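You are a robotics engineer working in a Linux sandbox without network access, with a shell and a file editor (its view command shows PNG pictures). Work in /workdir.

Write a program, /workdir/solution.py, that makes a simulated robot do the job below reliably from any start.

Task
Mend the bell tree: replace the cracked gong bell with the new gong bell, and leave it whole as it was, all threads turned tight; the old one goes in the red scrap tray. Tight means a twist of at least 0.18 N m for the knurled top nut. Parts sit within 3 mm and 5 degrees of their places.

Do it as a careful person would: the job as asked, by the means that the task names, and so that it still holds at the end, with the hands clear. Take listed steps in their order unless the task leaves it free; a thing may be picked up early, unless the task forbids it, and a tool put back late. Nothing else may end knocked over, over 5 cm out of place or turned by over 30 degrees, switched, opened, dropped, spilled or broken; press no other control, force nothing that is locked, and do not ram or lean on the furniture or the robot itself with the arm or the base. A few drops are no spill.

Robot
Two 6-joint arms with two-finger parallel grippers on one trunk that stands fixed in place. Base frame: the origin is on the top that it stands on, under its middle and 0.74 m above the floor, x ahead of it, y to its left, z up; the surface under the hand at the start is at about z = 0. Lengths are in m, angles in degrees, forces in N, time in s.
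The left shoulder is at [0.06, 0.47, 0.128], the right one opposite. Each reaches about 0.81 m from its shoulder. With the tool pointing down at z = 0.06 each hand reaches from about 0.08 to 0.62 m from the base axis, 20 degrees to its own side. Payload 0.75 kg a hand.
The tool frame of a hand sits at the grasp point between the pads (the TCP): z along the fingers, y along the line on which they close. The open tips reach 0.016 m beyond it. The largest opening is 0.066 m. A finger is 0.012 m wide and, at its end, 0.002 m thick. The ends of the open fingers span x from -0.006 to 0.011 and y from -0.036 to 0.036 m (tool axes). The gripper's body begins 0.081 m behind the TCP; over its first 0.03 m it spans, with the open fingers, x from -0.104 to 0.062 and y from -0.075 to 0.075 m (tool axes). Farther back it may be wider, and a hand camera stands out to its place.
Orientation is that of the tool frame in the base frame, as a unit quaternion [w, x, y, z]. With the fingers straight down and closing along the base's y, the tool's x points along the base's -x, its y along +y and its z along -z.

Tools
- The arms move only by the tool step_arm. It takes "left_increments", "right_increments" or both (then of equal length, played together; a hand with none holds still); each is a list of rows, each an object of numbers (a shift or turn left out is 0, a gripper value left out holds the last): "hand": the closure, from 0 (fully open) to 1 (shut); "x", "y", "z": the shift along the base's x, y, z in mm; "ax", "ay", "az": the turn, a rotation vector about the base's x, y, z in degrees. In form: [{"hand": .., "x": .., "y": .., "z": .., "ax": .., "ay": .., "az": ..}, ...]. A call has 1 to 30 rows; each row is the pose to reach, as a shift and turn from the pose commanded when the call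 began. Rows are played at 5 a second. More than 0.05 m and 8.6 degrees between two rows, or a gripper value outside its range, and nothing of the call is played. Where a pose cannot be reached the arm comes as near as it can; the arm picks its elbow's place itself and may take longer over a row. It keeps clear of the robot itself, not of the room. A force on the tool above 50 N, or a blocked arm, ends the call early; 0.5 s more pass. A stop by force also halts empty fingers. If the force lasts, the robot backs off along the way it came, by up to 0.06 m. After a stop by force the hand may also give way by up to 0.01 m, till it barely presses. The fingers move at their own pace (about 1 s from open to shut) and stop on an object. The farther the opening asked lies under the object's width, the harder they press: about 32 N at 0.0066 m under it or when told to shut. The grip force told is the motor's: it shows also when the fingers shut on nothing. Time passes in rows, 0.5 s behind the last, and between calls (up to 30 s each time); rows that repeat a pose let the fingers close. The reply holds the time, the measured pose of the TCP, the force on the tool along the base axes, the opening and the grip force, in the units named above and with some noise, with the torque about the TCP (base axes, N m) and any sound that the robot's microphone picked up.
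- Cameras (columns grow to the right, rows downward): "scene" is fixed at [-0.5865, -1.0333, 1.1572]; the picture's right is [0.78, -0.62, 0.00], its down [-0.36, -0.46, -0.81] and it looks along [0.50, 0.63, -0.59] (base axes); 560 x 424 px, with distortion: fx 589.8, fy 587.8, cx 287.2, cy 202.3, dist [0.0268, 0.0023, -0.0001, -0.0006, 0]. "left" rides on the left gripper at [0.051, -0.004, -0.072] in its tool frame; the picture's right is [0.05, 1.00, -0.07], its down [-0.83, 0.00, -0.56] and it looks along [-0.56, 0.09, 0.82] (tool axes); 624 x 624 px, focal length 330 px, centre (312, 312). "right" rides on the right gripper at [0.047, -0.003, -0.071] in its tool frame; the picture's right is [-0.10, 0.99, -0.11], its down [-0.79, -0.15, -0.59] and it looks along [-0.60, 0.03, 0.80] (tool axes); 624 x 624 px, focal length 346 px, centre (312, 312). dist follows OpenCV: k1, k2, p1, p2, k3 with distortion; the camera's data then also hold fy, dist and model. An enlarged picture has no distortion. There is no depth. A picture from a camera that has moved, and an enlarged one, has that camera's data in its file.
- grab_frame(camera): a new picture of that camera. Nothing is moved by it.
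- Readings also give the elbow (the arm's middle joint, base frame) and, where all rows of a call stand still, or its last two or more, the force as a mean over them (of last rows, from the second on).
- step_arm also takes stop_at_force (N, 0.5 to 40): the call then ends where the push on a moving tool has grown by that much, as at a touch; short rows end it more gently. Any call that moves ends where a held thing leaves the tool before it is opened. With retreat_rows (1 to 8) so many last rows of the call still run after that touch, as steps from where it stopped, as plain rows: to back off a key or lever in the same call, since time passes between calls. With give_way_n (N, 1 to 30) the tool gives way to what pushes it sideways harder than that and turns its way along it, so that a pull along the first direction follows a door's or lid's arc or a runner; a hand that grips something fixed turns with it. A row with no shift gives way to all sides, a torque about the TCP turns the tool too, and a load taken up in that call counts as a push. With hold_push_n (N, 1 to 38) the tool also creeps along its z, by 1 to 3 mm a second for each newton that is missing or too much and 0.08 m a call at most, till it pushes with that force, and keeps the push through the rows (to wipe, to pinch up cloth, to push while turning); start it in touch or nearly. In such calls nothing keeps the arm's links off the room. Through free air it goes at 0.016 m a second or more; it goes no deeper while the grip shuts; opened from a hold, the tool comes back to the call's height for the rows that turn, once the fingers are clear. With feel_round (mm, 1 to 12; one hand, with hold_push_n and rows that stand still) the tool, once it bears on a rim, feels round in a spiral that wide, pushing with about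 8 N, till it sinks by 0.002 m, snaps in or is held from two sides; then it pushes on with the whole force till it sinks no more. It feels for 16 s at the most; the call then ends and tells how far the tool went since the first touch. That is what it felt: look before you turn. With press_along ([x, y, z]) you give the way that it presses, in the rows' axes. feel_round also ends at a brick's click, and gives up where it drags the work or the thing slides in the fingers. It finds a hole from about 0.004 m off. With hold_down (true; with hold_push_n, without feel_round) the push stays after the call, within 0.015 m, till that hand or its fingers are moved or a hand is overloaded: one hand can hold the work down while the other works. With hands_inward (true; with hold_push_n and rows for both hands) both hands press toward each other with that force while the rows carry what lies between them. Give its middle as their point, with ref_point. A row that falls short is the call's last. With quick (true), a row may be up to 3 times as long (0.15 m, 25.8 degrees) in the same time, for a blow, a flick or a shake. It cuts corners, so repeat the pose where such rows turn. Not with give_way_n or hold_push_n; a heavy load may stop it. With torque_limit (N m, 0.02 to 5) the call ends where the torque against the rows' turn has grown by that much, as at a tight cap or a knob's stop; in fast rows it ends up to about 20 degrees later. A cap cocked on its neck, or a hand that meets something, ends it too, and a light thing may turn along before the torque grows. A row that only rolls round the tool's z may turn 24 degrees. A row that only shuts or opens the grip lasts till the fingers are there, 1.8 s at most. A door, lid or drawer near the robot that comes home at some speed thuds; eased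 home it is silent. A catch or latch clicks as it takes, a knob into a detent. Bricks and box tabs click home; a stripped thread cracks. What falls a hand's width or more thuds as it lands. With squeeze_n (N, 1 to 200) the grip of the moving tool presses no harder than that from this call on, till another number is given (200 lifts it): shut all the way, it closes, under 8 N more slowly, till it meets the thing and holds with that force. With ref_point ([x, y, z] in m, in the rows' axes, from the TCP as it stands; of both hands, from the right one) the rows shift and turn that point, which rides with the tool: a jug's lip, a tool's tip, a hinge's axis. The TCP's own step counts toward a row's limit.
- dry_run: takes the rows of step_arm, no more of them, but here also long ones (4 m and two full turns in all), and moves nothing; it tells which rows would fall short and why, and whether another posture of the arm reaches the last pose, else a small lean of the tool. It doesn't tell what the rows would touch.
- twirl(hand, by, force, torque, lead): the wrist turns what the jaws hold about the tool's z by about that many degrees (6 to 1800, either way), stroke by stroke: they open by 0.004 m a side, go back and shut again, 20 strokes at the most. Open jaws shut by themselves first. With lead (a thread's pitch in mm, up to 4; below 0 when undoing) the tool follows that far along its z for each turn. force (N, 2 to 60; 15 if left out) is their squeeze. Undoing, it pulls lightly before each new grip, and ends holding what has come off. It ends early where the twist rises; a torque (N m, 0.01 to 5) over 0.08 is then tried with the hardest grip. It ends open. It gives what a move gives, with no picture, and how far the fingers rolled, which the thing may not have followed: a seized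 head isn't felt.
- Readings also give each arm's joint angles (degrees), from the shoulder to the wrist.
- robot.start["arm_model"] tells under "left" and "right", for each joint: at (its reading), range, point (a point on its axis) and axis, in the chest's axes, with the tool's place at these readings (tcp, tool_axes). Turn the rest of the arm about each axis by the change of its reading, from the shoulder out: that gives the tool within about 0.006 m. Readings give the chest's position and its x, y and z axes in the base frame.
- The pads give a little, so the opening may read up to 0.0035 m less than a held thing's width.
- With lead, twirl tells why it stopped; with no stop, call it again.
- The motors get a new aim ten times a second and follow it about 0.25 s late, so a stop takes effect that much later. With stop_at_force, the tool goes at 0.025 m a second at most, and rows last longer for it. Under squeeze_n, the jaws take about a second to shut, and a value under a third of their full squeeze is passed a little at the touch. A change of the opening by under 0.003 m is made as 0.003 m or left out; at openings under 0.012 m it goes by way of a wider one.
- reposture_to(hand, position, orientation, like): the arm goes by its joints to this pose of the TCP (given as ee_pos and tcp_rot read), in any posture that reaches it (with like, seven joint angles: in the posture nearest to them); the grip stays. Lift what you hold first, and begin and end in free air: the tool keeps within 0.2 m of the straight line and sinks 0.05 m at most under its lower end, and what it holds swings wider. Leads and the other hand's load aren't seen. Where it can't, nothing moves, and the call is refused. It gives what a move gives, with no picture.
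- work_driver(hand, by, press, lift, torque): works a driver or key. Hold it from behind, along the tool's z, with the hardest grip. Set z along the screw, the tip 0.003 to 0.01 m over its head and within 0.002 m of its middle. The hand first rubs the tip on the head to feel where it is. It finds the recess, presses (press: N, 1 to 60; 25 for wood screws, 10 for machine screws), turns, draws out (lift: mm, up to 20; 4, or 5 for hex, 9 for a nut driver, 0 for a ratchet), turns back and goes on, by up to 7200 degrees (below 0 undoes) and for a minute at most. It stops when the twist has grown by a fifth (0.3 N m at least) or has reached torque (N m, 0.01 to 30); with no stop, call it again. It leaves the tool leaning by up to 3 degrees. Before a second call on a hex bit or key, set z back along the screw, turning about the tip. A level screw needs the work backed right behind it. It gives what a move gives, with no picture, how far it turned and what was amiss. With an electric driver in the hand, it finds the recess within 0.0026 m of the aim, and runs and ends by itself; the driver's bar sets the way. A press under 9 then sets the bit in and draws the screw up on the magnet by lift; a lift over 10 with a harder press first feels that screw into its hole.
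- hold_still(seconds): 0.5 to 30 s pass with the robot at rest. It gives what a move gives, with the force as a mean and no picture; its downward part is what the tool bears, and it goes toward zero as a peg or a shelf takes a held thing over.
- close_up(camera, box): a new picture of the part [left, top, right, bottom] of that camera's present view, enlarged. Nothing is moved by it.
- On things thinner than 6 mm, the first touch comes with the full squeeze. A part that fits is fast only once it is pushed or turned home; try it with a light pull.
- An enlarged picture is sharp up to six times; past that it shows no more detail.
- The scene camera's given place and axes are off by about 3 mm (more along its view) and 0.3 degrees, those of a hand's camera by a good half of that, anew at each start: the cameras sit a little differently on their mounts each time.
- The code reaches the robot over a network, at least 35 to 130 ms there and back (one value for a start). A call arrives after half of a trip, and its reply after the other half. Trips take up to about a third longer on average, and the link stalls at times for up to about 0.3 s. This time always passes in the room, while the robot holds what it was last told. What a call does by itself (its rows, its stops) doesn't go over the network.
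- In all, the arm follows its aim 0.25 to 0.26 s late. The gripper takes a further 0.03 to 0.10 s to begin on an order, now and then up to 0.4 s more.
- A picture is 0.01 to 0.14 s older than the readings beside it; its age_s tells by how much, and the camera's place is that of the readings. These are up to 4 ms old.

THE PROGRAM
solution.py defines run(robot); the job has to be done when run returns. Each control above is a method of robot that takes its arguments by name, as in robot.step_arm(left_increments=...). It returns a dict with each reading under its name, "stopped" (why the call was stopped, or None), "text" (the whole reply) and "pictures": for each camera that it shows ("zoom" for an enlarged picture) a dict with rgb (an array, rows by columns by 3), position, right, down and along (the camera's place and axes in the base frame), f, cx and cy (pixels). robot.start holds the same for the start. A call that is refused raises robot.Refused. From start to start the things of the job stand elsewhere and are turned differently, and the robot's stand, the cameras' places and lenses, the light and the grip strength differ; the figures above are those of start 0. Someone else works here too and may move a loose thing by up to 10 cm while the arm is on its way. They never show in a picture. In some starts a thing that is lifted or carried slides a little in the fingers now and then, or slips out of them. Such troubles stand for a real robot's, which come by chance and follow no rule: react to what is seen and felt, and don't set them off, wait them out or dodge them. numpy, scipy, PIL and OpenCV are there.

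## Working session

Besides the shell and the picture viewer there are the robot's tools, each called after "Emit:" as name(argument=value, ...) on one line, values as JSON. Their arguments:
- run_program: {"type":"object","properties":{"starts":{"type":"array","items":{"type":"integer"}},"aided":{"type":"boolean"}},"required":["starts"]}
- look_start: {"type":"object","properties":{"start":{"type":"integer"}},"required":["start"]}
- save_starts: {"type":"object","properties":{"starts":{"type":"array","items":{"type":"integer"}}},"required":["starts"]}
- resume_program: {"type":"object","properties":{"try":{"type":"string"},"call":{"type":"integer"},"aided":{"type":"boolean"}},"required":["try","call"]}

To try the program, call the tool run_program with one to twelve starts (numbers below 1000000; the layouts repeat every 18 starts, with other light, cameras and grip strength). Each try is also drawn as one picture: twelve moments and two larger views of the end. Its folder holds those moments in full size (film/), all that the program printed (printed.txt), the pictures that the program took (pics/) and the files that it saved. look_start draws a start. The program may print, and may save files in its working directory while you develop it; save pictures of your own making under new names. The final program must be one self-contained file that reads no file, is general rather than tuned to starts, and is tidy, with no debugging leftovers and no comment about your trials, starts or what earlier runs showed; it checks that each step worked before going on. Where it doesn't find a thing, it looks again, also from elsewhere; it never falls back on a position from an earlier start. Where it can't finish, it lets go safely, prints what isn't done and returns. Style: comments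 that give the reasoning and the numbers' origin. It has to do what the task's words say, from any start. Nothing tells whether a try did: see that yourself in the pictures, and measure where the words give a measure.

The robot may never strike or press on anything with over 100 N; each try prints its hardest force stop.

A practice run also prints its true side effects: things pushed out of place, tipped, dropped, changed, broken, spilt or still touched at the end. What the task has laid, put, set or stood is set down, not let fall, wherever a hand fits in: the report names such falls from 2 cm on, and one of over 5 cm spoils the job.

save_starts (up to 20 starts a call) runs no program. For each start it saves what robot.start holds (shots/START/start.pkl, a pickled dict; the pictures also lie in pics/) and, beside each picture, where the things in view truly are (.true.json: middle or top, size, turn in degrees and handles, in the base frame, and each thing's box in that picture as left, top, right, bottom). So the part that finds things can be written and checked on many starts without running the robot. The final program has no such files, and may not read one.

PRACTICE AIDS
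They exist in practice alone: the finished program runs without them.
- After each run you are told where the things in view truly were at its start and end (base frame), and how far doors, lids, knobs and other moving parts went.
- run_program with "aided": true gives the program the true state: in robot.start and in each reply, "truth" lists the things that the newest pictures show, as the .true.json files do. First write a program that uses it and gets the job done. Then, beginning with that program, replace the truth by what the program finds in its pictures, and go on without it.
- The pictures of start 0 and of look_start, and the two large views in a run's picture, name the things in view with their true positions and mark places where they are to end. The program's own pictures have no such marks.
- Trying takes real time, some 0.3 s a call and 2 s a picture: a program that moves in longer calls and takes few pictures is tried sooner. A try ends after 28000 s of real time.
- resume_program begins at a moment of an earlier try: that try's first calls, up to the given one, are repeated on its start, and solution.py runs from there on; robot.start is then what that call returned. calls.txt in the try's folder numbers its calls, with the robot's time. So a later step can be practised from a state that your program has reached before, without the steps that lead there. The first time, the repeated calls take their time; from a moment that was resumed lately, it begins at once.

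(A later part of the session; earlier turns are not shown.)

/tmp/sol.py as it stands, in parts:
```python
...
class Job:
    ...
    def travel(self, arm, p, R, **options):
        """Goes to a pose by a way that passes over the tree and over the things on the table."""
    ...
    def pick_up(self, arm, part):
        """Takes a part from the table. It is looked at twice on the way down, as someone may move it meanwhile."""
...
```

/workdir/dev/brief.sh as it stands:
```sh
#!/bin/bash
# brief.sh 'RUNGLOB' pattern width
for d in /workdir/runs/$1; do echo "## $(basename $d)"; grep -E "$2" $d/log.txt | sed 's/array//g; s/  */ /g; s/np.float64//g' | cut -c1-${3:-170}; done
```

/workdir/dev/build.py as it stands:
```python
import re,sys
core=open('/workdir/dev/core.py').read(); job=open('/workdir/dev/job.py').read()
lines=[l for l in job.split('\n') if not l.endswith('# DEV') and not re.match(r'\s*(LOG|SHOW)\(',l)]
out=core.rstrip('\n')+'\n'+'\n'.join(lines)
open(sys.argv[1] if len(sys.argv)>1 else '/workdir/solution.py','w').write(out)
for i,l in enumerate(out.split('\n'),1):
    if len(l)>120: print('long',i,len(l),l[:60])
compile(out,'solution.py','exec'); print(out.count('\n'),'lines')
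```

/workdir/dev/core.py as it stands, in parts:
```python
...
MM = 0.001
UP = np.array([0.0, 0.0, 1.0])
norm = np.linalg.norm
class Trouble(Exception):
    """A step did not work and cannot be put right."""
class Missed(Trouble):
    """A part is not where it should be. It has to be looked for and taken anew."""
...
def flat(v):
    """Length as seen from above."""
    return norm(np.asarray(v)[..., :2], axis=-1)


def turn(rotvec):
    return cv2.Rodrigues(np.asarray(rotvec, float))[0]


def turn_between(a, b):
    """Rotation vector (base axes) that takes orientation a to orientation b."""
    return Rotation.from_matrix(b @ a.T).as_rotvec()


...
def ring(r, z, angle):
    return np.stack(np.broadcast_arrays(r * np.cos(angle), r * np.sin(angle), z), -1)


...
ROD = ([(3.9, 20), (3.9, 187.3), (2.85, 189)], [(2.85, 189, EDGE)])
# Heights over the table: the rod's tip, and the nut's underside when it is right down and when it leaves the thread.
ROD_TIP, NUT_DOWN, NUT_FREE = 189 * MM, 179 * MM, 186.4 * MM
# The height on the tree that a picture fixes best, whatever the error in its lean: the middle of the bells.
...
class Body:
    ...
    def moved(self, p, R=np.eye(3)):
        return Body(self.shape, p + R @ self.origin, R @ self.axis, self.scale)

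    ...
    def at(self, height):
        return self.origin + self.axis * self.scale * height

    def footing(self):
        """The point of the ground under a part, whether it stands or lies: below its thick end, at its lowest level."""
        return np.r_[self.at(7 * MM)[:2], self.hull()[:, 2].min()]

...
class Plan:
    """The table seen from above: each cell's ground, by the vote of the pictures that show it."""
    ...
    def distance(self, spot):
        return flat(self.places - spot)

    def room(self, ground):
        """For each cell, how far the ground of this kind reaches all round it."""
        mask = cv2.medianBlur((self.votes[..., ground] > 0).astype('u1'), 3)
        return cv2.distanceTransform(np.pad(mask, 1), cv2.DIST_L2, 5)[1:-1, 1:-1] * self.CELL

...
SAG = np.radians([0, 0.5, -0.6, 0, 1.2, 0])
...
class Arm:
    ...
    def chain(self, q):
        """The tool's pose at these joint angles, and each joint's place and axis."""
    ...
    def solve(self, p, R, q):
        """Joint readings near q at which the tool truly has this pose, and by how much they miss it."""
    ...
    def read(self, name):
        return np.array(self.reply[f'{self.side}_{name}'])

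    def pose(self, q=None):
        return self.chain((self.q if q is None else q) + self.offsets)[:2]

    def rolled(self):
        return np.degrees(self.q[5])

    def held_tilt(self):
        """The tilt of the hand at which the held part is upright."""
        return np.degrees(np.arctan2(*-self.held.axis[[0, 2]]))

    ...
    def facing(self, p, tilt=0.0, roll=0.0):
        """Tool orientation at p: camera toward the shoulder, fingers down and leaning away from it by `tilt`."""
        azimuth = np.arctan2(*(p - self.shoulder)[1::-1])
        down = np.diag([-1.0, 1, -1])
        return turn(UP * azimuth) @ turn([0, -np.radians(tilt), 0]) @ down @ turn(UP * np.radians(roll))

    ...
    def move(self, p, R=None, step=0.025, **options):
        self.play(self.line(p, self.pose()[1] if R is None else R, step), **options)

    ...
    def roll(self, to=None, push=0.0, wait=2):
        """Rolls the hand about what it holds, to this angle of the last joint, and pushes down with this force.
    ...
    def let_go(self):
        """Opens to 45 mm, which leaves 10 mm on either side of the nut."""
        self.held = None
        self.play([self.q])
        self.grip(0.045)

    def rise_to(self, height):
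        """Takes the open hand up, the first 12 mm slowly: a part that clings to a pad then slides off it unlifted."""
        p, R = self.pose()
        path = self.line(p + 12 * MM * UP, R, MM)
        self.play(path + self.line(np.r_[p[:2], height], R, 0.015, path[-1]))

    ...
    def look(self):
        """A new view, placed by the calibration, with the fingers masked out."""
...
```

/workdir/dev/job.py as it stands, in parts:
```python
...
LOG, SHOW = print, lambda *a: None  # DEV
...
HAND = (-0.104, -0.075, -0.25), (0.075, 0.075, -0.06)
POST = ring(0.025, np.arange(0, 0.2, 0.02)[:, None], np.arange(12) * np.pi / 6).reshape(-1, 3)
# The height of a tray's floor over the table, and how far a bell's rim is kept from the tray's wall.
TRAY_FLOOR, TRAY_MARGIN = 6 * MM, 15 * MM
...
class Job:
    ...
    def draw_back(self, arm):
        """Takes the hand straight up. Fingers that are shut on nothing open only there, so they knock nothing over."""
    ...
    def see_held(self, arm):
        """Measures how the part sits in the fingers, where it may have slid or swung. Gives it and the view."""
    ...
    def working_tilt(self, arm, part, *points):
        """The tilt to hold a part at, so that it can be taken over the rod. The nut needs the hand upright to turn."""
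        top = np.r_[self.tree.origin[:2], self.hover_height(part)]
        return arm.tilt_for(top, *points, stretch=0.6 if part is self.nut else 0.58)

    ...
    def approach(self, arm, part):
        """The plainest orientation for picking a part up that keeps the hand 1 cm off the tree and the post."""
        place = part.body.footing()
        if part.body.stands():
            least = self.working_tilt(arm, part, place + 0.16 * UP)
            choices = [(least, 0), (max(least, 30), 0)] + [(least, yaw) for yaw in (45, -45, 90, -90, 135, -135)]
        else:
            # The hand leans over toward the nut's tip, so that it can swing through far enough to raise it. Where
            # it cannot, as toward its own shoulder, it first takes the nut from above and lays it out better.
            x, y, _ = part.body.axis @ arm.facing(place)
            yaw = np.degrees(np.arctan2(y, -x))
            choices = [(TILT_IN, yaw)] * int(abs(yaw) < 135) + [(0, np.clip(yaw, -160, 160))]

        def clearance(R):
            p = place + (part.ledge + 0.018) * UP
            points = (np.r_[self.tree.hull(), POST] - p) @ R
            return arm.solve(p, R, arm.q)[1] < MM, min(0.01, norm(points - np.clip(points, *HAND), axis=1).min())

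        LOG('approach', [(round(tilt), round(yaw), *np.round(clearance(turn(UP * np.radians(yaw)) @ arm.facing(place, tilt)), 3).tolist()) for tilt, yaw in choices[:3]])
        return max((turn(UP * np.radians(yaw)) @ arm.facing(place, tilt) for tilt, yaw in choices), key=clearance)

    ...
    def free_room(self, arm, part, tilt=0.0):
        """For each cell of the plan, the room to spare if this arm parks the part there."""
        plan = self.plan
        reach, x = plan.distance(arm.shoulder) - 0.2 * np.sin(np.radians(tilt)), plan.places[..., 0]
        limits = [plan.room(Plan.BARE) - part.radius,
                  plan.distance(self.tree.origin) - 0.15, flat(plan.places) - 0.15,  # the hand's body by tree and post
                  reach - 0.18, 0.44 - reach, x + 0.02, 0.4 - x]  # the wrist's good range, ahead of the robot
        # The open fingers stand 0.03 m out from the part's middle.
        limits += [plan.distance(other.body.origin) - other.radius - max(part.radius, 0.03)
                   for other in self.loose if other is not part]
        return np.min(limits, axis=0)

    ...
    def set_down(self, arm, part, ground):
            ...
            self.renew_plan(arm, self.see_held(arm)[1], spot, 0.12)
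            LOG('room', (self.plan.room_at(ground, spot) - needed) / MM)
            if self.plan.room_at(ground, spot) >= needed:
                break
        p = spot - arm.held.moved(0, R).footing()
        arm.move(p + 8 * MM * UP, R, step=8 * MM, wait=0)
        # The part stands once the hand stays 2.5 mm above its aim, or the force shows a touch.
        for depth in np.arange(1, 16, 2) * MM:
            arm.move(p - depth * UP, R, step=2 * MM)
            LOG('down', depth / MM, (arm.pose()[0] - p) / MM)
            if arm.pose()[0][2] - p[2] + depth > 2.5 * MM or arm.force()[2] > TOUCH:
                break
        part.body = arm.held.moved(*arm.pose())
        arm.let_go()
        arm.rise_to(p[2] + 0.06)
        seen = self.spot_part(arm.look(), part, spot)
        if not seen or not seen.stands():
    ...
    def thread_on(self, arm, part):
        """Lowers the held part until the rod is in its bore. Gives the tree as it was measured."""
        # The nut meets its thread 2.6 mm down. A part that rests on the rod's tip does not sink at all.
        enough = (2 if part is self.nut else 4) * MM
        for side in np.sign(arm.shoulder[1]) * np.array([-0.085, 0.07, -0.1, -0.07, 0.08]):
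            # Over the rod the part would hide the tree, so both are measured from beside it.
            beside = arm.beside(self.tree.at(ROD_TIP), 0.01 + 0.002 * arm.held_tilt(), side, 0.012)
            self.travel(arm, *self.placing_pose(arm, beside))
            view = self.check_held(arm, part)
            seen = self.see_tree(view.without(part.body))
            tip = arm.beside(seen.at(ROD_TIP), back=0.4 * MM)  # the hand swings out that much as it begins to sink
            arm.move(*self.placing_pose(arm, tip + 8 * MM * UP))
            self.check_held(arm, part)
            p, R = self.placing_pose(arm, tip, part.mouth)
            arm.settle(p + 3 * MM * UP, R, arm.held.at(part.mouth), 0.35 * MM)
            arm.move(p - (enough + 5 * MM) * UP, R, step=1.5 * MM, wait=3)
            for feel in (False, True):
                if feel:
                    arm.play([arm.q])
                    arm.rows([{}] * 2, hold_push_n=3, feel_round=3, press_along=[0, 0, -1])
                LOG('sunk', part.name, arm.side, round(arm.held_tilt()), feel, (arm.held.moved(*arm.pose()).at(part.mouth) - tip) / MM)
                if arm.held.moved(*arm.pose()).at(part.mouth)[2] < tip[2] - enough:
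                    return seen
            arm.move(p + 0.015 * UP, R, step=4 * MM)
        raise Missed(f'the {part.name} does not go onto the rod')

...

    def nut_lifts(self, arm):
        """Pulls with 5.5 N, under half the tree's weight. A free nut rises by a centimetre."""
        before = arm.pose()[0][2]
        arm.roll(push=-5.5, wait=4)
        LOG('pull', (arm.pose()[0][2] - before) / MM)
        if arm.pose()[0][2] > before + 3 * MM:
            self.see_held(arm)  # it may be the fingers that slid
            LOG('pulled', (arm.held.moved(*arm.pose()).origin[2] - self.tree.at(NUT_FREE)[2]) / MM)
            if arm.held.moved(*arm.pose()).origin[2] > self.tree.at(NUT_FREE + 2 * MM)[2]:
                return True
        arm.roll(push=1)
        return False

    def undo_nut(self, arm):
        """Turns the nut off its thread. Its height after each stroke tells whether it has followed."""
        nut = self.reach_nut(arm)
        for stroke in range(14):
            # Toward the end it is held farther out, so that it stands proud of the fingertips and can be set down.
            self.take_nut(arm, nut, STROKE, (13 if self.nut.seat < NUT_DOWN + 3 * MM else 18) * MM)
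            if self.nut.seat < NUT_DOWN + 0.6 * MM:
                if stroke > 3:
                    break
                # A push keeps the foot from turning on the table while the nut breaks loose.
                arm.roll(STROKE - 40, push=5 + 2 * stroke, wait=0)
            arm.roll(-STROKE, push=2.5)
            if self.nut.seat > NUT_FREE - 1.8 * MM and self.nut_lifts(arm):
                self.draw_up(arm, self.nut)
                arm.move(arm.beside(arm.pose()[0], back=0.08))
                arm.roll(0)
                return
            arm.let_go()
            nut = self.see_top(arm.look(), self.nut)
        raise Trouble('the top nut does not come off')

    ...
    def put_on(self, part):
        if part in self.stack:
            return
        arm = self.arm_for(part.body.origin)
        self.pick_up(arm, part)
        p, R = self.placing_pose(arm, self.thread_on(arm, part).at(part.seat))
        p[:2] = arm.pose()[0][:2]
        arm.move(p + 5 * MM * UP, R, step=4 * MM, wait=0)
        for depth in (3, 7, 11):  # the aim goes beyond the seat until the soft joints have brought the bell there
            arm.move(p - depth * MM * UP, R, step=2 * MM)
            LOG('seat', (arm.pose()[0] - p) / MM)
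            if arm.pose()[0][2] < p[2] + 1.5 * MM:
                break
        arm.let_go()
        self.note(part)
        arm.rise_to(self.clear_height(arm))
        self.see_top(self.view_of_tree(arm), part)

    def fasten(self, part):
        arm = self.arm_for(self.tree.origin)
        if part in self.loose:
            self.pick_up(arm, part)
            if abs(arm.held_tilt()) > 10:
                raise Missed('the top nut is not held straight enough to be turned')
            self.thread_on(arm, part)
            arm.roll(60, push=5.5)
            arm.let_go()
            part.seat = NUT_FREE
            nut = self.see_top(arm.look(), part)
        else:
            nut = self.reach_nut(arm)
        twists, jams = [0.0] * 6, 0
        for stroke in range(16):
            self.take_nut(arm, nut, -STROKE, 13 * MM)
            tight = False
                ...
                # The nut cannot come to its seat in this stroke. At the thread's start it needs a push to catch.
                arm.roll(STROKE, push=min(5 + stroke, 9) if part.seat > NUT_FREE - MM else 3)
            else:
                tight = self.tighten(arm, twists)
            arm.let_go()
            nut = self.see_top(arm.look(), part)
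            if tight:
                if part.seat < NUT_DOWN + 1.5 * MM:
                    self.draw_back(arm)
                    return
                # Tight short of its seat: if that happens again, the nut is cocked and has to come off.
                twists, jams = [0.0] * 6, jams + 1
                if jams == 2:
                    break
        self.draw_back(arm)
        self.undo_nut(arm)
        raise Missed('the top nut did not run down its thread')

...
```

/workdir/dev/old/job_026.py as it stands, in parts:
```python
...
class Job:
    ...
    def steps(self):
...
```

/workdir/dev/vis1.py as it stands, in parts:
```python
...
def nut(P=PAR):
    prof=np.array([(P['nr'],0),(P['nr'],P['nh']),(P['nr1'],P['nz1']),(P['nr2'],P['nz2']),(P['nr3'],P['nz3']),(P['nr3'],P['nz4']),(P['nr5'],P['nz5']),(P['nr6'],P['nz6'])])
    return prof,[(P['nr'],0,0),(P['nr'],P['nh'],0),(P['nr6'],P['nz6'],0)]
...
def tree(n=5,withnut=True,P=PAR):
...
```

```bash
cd /workdir && cat > dev/reach.py <<'EOF'
import numpy as np, job, re
from core import *
def fn(j,R):
    j.steps=[]; arm=j.arms[1]
    p=np.array([0.06,-0.25,0.16]); j.travel(arm,p,arm.facing(p))
    for az in (90,45,115):
      for z in (0.015,0.16):
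        for tilt in (0,-15):
            out=[]
            for r in (0.18,0.16,0.14,0.12,0.10,0.08):
                t=arm.shoulder*[1,1,0]+ring(r,z,np.radians(az))
                q,miss=arm.solve(t,arm.facing(t,tilt),arm.q)
                p0,R0=arm.chain(arm.q+arm.lead-SAG)[:2]; p1,R1=arm.chain(q-SAG)[:2]
                row=dict(zip(('x','y','z','ax','ay','az'),np.r_[(p1-p0)/MM,np.degrees(turn_between(R0,R1))].tolist()))
                o=R.r.dry_run(right_increments=[row])
                m=re.search(r'short by (\S+)',o['text'])
                out.append(f'{r}:'+('B' if 'body' in o['text'] else '')+(m[1] if m else 'ok')+('' if miss<1e-3 else '!'))
            print(az,z,tilt,*out)
EOF
cat > solution.py <<'EOF'
import sys, os, glob; sys.path.insert(0,'/workdir/dev'); import drv, reach
def run(robot): drv.go(robot, resume=(sorted(glob.glob('/workdir/runs/04[15]_'+os.getcwd().split('_')[-1]))[-1].split('/')[-1],7), then=reach.fn)
EOF
```

```text
(no output)
```

Emit:
resume_program(try="041_start110", call=342, aided=true)

```text
start 110: the program ran to its end; ended at 718 s after 78 calls; force stops 0; side effects: none; picture: runs/050_start110/film.png
truly, at the start (base frame, m): bell tree foot middle [0.274, 0.007, 0.086], turned -89.0 degrees; largest gong bell middle [0.274, 0.007, 0.045], turned -89.0 degrees; large gong bell middle [0.274, 0.007, 0.073], turned -89.0 degrees; new gong bell middle [0.291, -0.208, 0.013], turned -89.0 degrees; small gong bell middle [0.274, 0.007, 0.128], turned -89.0 degrees; smallest gong bell middle [0.274, 0.007, 0.155], turned -89.0 degrees; knurled top nut middle [0.274, 0.007, 0.192], turned -89.0 degrees; cracked gong bell middle [0.274, 0.007, 0.1], turned -89.0 degrees; red scrap tray top [0.258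, 0.199, -0.004], turned -107.0 degrees; red scrap tray middle [0.258, 0.199, -0.002], turned -107.0 degrees; spares tray middle [0.275, -0.215, -0.002], turned -103.0 degrees; leaflet middle [0.571, -0.09, 0.123], turned -74.0 degrees
truly, at the end (base frame, m): bell tree foot middle [0.274, 0.008, 0.086], turned -87.0 degrees; largest gong bell middle [0.274, 0.008, 0.045], turned -87.0 degrees; large gong bell middle [0.274, 0.008, 0.073], turned -87.0 degrees; new gong bell middle [0.273, 0.007, 0.1], turned -73.0 degrees; small gong bell middle [0.274, 0.007, 0.128], turned -88.0 degrees; smallest gong bell middle [0.273, 0.007, 0.155], turned -88.0 degrees; knurled top nut middle [0.007, 0.171, 0.01], turned 86.0 degrees; cracked gong bell middle [0.263, 0.203, 0.013], turned -75.0 degrees; red scrap tray top [0.258, 0.199, -0.004], turned -107.0 degrees; yellow t-shirt middle [0.529, -0.49, 0.026], its own corners (two of the hem, then the upper outer ends) [[0.516, -0.412, -0.005], [0.532, -0.483, -0.005], [0.436, -0.549, -0.005], [0.6, -0.427, -0.005]], the middle of its top edge [0.515, -0.576, -0.001], 21% lying open; spares tray middle [0.275, -0.215, -0.002], turned -103.0 degrees; clothes basket middle [0.519, -0.488, 0.028], turned -174.0 degrees; red scrap tray middle [0.258, 0.199, -0.002], turned -107.0 degrees
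90 0.015 0 0.18:ok 0.16:ok 0.14:B0.004 0.12:B0.023 0.1:B0.043 0.08:B0.061
90 0.015 -15 0.18:ok 0.16:ok 0.14:ok 0.12:ok 0.1:B0.034 0.08:B0.053
90 0.16 0 0.18:ok 0.16:ok 0.14:ok 0.12:ok 0.1:ok 0.08:ok
90 0.16 -15 0.18:ok 0.16:ok 0.14:ok 0.12:ok 0.1:ok 0.08:ok
45 0.015 0 0.18:ok 0.16:ok 0.14:ok 0.12:B0.042 0.1:B0.066 0.08:B0.085
45 0.015 -15 0.18:ok 0.16:ok 0.14:ok 0.12:ok 0.1:B0.058 0.08:B0.083
45 0.16 0 0.18:ok 0.16:ok 0.14:ok 0.12:ok 0.1:ok 0.08:ok
45 0.16 -15 0.18:ok 0.16:ok 0.14:ok 0.12:ok 0.1:ok 0.08:ok
115 0.015 0 0.18:ok 0.16:B0.004 0.14:B0.004 0.12:B0.032 0.1:B0.051 0.08:B0.071
115 0.015 -15 0.18:ok 0.16:ok 0.14:ok 0.12:B0.003 0.1:B0.044 0.08:B0.066
115 0.16 0 0.18:ok 0.16:ok 0.14:ok 0.12:ok 0.1:ok 0.08:ok
115 0.16 -15 0.18:ok 0.16:ok 0.14:ok 0.12:ok 0.1:ok 0.08:ok
The new bell is on the tree, the top nut is tight and the cracked bell lies in the red tray.
```

```bash
cd /workdir && cat dev/ed.py && python3 - <<'EOF'
import sys; sys.path.insert(0,'dev')
p='dev/job.py'; s=open(p).read()
def sub(a,b):
    global s
    assert s.count(a)==1,(s.count(a),a)
    s=s.replace(a,b)
sub('''            choices = [(least, 0), (max(least, 30), 0)] + [(least, yaw) for yaw in (45, -45, 90, -90, 135, -135)]
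''','''            choices = [(tilt, 0) for tilt in (least, max(least, 30), -20)]
            choices[2:2] = [(least, yaw) for yaw in (45, -45, 90, -90, 135, -135)]
''')
sub('''            choices = [(tilt, 0) for tilt in (least, max(least, 30), -20)]
            choices[2:2] = [(least, yaw) for yaw in (45, -45, 90, -90, 135, -135)]
''','''            turned = [(least, yaw) for yaw in (45, -45, 90, -90, 135, -135)]
            choices = [(least, 0), (max(least, 30), 0), *turned, (-20, 0)]
''')
sub('''that keeps the hand 1 cm off the tree and the post."""''','''that keeps the hand off the tree, the post and its arm."""''')
sub('''            return arm.solve(p, R, arm.q)[1] < MM, min(0.01, norm(points - np.clip(points, *HAND), axis=1).min())
''','''            reached = arm.solve(p, R, arm.q)[1] < MM and flat(p - WRIST * R[:, 2] - arm.shoulder) > WRIST_NEAR - 0.01
            return reached, min(0.01, norm(points - np.clip(points, *HAND), axis=1).min())
''')
sub('''# The height of a tray's floor over''','''# How far the wrist is behind the grasp point, and its range from the shoulder when the hand is low: nearer, the hand
# meets the arm's base; farther, the elbow is too straight for fine work.
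WRIST, WRIST_NEAR, WRIST_FAR = 0.2, 0.18, 0.44
# The height of a tray's floor over''')
sub('''        reach, x = plan.distance(arm.shoulder) - 0.2 * np.sin(np.radians(tilt)), plan.places[..., 0]
        limits = [plan.room(Plan.BARE) - part.radius,
                  plan.distance(self.tree.origin) - 0.15, flat(plan.places) - 0.15,  # the hand's body by tree and post
                  reach - 0.18, 0.44 - reach, x + 0.02, 0.4 - x]  # the wrist's good range, ahead of the robot
''','''        limits = [plan.room(Plan.BARE) - part.radius,
                  plan.distance(self.tree.origin) - 0.15, flat(plan.places) - 0.15,  # the hand's body by tree and post
                  plan.places[..., 0] + 0.02, 0.4 - plan.places[..., 0]]  # ahead of the robot, in its cameras' view
        for lean in (tilt, self.working_tilt(arm, part)):  # now, and when the part is taken again
            reach = plan.distance(arm.shoulder) - WRIST * np.sin(np.radians(lean))
            limits += [reach - WRIST_NEAR, WRIST_FAR - reach]
''')
sub('''        # The nut meets its thread 2.6 mm down. A part that rests on the rod's tip does not sink at all.
        enough = (2 if part is self.nut else 4) * MM
''','''        lean = arm.held_tilt() - self.working_tilt(arm, part)
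        if lean < -12 or lean > 10 and part is self.nut:
            raise Missed(f'the {part.name} has to be held straighter')
        # A part that rests on the rod's tip does not sink. The nut meets its thread after little more than 1 mm.
        enough, depth = np.multiply((1, 7) if part is self.nut else (4, 9), MM)
''')
sub('''p - (enough + 5 * MM) * UP''','''p - depth * UP''')
sub('''                if arm.held.moved(*arm.pose()).at(part.mouth)[2] < tip[2] - enough:
                    return seen
''','''                sunk = arm.held.moved(*arm.pose()).at(part.mouth)[2] < tip[2] - enough
                if sunk and (part is not self.nut or self.nut_catches(arm)):
                    return seen
''')
a=s.index('    def nut_lifts('); b=s.index('    def undo_nut(')
s=s[:a]+'''    def nut_lifts(self, arm, pull=5.5):
        """Pulls, with about half the tree's weight, for as long as the hand rises. True if the nut comes along."""
        def height():
            return arm.held.moved(*arm.pose()).origin[2]

        first = last = height()
        for _ in range(4):
            arm.roll(push=-pull, wait=4)
            LOG('pull', (height() - first) / MM)
            if height() < last + 2 * MM:
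                break
            self.see_held(arm)  # it may be the fingers that slid
            last = height()
            LOG('pulled', (last - first) / MM)
            if last > first + 6 * MM:  # the arm's give and the tree's rocking come to 3 mm
                return True
        arm.roll(push=3)
        return False

    def nut_catches(self, arm):
        """Gives the nut a sixth of a turn under a push. Only if it then holds against a pull is it safe to let go."""
        arm.roll(arm.rolled() + 60, push=5.5)
        return not self.nut_lifts(arm)

'''+s[b:]
sub('''            if self.nut.seat > NUT_FREE - 1.8 * MM and self.nut_lifts(arm):
''','''            # The thread takes seven to nine strokes. After more, it may be the arm's friction that holds the pull.
            if (self.nut.seat > NUT_FREE - 1.8 * MM or stroke > 6) and self.nut_lifts(arm, 5.5 if stroke < 10 else 7.5):
''')
sub('''            if abs(arm.held_tilt()) > 10:
                raise Missed('the top nut is not held straight enough to be turned')
            self.thread_on(arm, part)
            arm.roll(60, push=5.5)
''','''            self.thread_on(arm, part)
''')
sub('''        self.draw_back(arm)
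        self.undo_nut(arm)
''','''        self.draw_back(arm)
        if part.seat < NUT_DOWN + 1.5 * MM:
            raise Trouble(f'the top nut is down, but the fingers slip on it at {max(twists):.2f} N m')
        self.undo_nut(arm)
''')
open(p,'w').write(s)
p='dev/core.py'; s=open(p).read()
sub('''# Heights over the table: the rod's tip, and the nut's underside when it is right down and when it leaves the thread.
''','''# Heights over the table: the rod's tip, and the nut's underside when it is right down and, give or take 2 mm, when it
# leaves the thread.
''')
open(p,'w').write(s)
EOF
python3 dev/build.py /tmp/s.py; cat > solution.py <<'EOF'
import sys; sys.path.insert(0,'/workdir/dev'); import drv
def run(robot): drv.go(robot)
EOF
```

```text
class F:
    def __init__(s,n): s.n='/workdir/dev/'+n; s.s=open(s.n).read()
    def sub(s,a,b):
        assert s.s.count(a)==1,(s.s.count(a),a)
        s.s=s.s.replace(a,b)
    def between(s,a,b,new):
        assert s.s.count(a)==1,(s.s.count(a),a)
        i=s.s.index(a); j=s.s.index(b,i); s.s=s.s[:i]+new+s.s[j:]
    def save(s): open(s.n,'w').write(s.s)
1464 lines
```

```bash
cd /workdir && cat > dev/near.py <<'EOF'
import numpy as np
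from core import *
def make(moves):
    def fn(j,R):
      for k,spot,tilt,yaw in moves:
        part=j.steps[k][1]; arm=j.arms[1]; old=part.body
        j.approach=lambda a,p: a.facing(p.body.origin,tilt)
        j.pick_up(arm,part); del j.approach
        s=np.r_[spot,j.tree.origin[2]]
        Rr=turn(UP*np.radians(yaw))@arm.facing(s,tilt)
        p=s-arm.held.moved(0,Rr).footing()
        j.travel(arm,p+0.04*UP,Rr)
        arm.move(p-0.002*UP,Rr,step=0.006)
        arm.let_go(); arm.rise_to(p[2]+0.08)
        arm.look()
        part.body=old
        R.log('MOVED at call',R.n); print('moved at call',R.n)
    return fn
EOF
cat > solution.py <<'EOF'
import sys; sys.path.insert(0,'/workdir/dev'); import drv, near
def run(robot): drv.go(robot, resume=('027_start36',5), then=near.make([(0,(0.07,-0.325),-20,0),(1,(0.205,-0.152),30,0),(2,(0.0,-0.345),-20,0)]))
EOF
```

```text
(no output)
```

Emit:
resume_program(try="027_start36", call=284, aided=true)

```text
start 36: the program ran to its end; ended at 1292 s after 363 calls; force stops 0; side effects: none; picture: runs/051_start36/film.png
truly, at the start (base frame, m): bell tree foot middle [0.26, -0.071, 0.094], turned -91.0 degrees; largest gong bell middle [0.26, -0.071, 0.054], turned -91.0 degrees; large gong bell middle [0.26, -0.071, 0.081], turned -91.0 degrees; new gong bell middle [0.273, -0.287, 0.023], turned -91.0 degrees; small gong bell middle [0.26, -0.071, 0.134], turned -91.0 degrees; smallest gong bell middle [0.26, -0.071, 0.161], turned -91.0 degrees; knurled top nut middle [0.26, -0.071, 0.197], turned -91.0 degrees; cracked gong bell middle [0.26, -0.071, 0.107], turned -91.0 degrees; red scrap tray top [0.247, 0.12, 0.006], turned -108.0 degrees; spares tray middle [0.239, -0.302, 0.008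], turned -98.0 degrees; leaflet middle [0.581, -0.012, 0.132], turned -94.0 degrees
truly, at the end (base frame, m): bell tree foot middle [0.257, -0.073, 0.094], turned -88.0 degrees; largest gong bell middle [0.257, -0.073, 0.054], turned -88.0 degrees; large gong bell middle [0.257, -0.073, 0.081], turned -88.0 degrees; new gong bell middle [0.257, -0.073, 0.107], turned -74.0 degrees; small gong bell middle [0.256, -0.074, 0.134], turned -83.0 degrees; smallest gong bell middle [0.256, -0.073, 0.161], turned -83.0 degrees; knurled top nut middle [0.257, -0.073, 0.196], turned -96.0 degrees; cracked gong bell middle [0.248, 0.126, 0.023], turned -79.0 degrees; red scrap tray top [0.247, 0.12, 0.006], turned -108.0 degrees; spares tray middle [0.239, -0.302, 0.008], turned -98.0 degrees; yellow t-shirt middle [0.41, -0.626, 0.036], its own corners (two of the hem, then the upper outer ends) [[0.413, -0.547, 0.005], [0.415, -0.62, 0.005], [0.308, -0.667, 0.005], [0.492, -0.578, 0.005]], the middle of its top edge [0.38, -0.708, 0.009], 21% lying open; clothes basket middle [0.401, -0.623, 0.042], turned 175.0 degrees; red scrap tray middle [0.247, 0.12, 0.008], turned -108.0 degrees
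moved at call 22
moved at call 41
moved at call 65
Looking again: the small bell is not where it was.
Looking again: the small bell has to be held straighter.
Looking again: the smallest bell is not where it was.
Looking again: the top nut is not where it was.
Looking again: the top nut has to be held straighter.
The new bell is on the tree, the top nut is tight and the cracked bell lies in the red tray.
```

```bash
cd /workdir && cp dev/core.py dev/old/core_051.py && cp dev/job.py dev/old/job_051.py && dev/brief.sh '051_*' '^approach|^sunk|^pull|^spot|MISSED' 130; cat > solution.py <<'EOF'
import sys; sys.path.insert(0,'/workdir/dev'); import drv
def run(robot): drv.go(robot)
EOF
```

```text
## 051_start36
approach [(0, 0, 1.0, 0.01), (30, 0, 0.0, 0.01), (0, 45, 1.0, 0.01)]
MISSED the small bell is not where it was
approach [(0, 0, 0.0, 0.01), (30, 0, 0.0, 0.01), (0, 45, 0.0, 0.01)]
MISSED the small bell has to be held straighter
spot [ 71. -270. -2.06] 35.70279344558716
approach [(0, 0, 1.0, 0.01), (30, 0, 0.0, 0.01), (0, 45, 1.0, 0.01)]
sunk small bell right 0 False [-0.04 -0.33 -8.91]
approach [(0, 0, 1.0, 0.01), (30, 0, 0.0, 0.01), (0, 45, 1.0, 0.01)]
MISSED the smallest bell is not where it was
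approach [(0, 0, 1.0, 0.0), (30, 0, 1.0, 0.01), (0, 45, 1.0, 0.0)]
sunk smallest bell right 30 False [ 0.18 -0.15 -8.91]
approach [(0, 0, 1.0, 0.01), (30, 0, 0.0, 0.01), (0, 45, 1.0, 0.01)]
MISSED the top nut is not where it was
approach [(0, 0, 0.0, 0.01), (30, 0, 0.0, 0.01), (0, 45, 0.0, 0.01)]
MISSED the top nut has to be held straighter
spot [ 2. -276. -2.06] 44.35000002980232
approach [(0, 0, 1.0, 0.01), (30, 0, 0.0, 0.01), (0, 45, 1.0, 0.01)]
sunk top nut right 1 False [ 0.36 0.73 -2.64]
pull 0.21203011758030854
```

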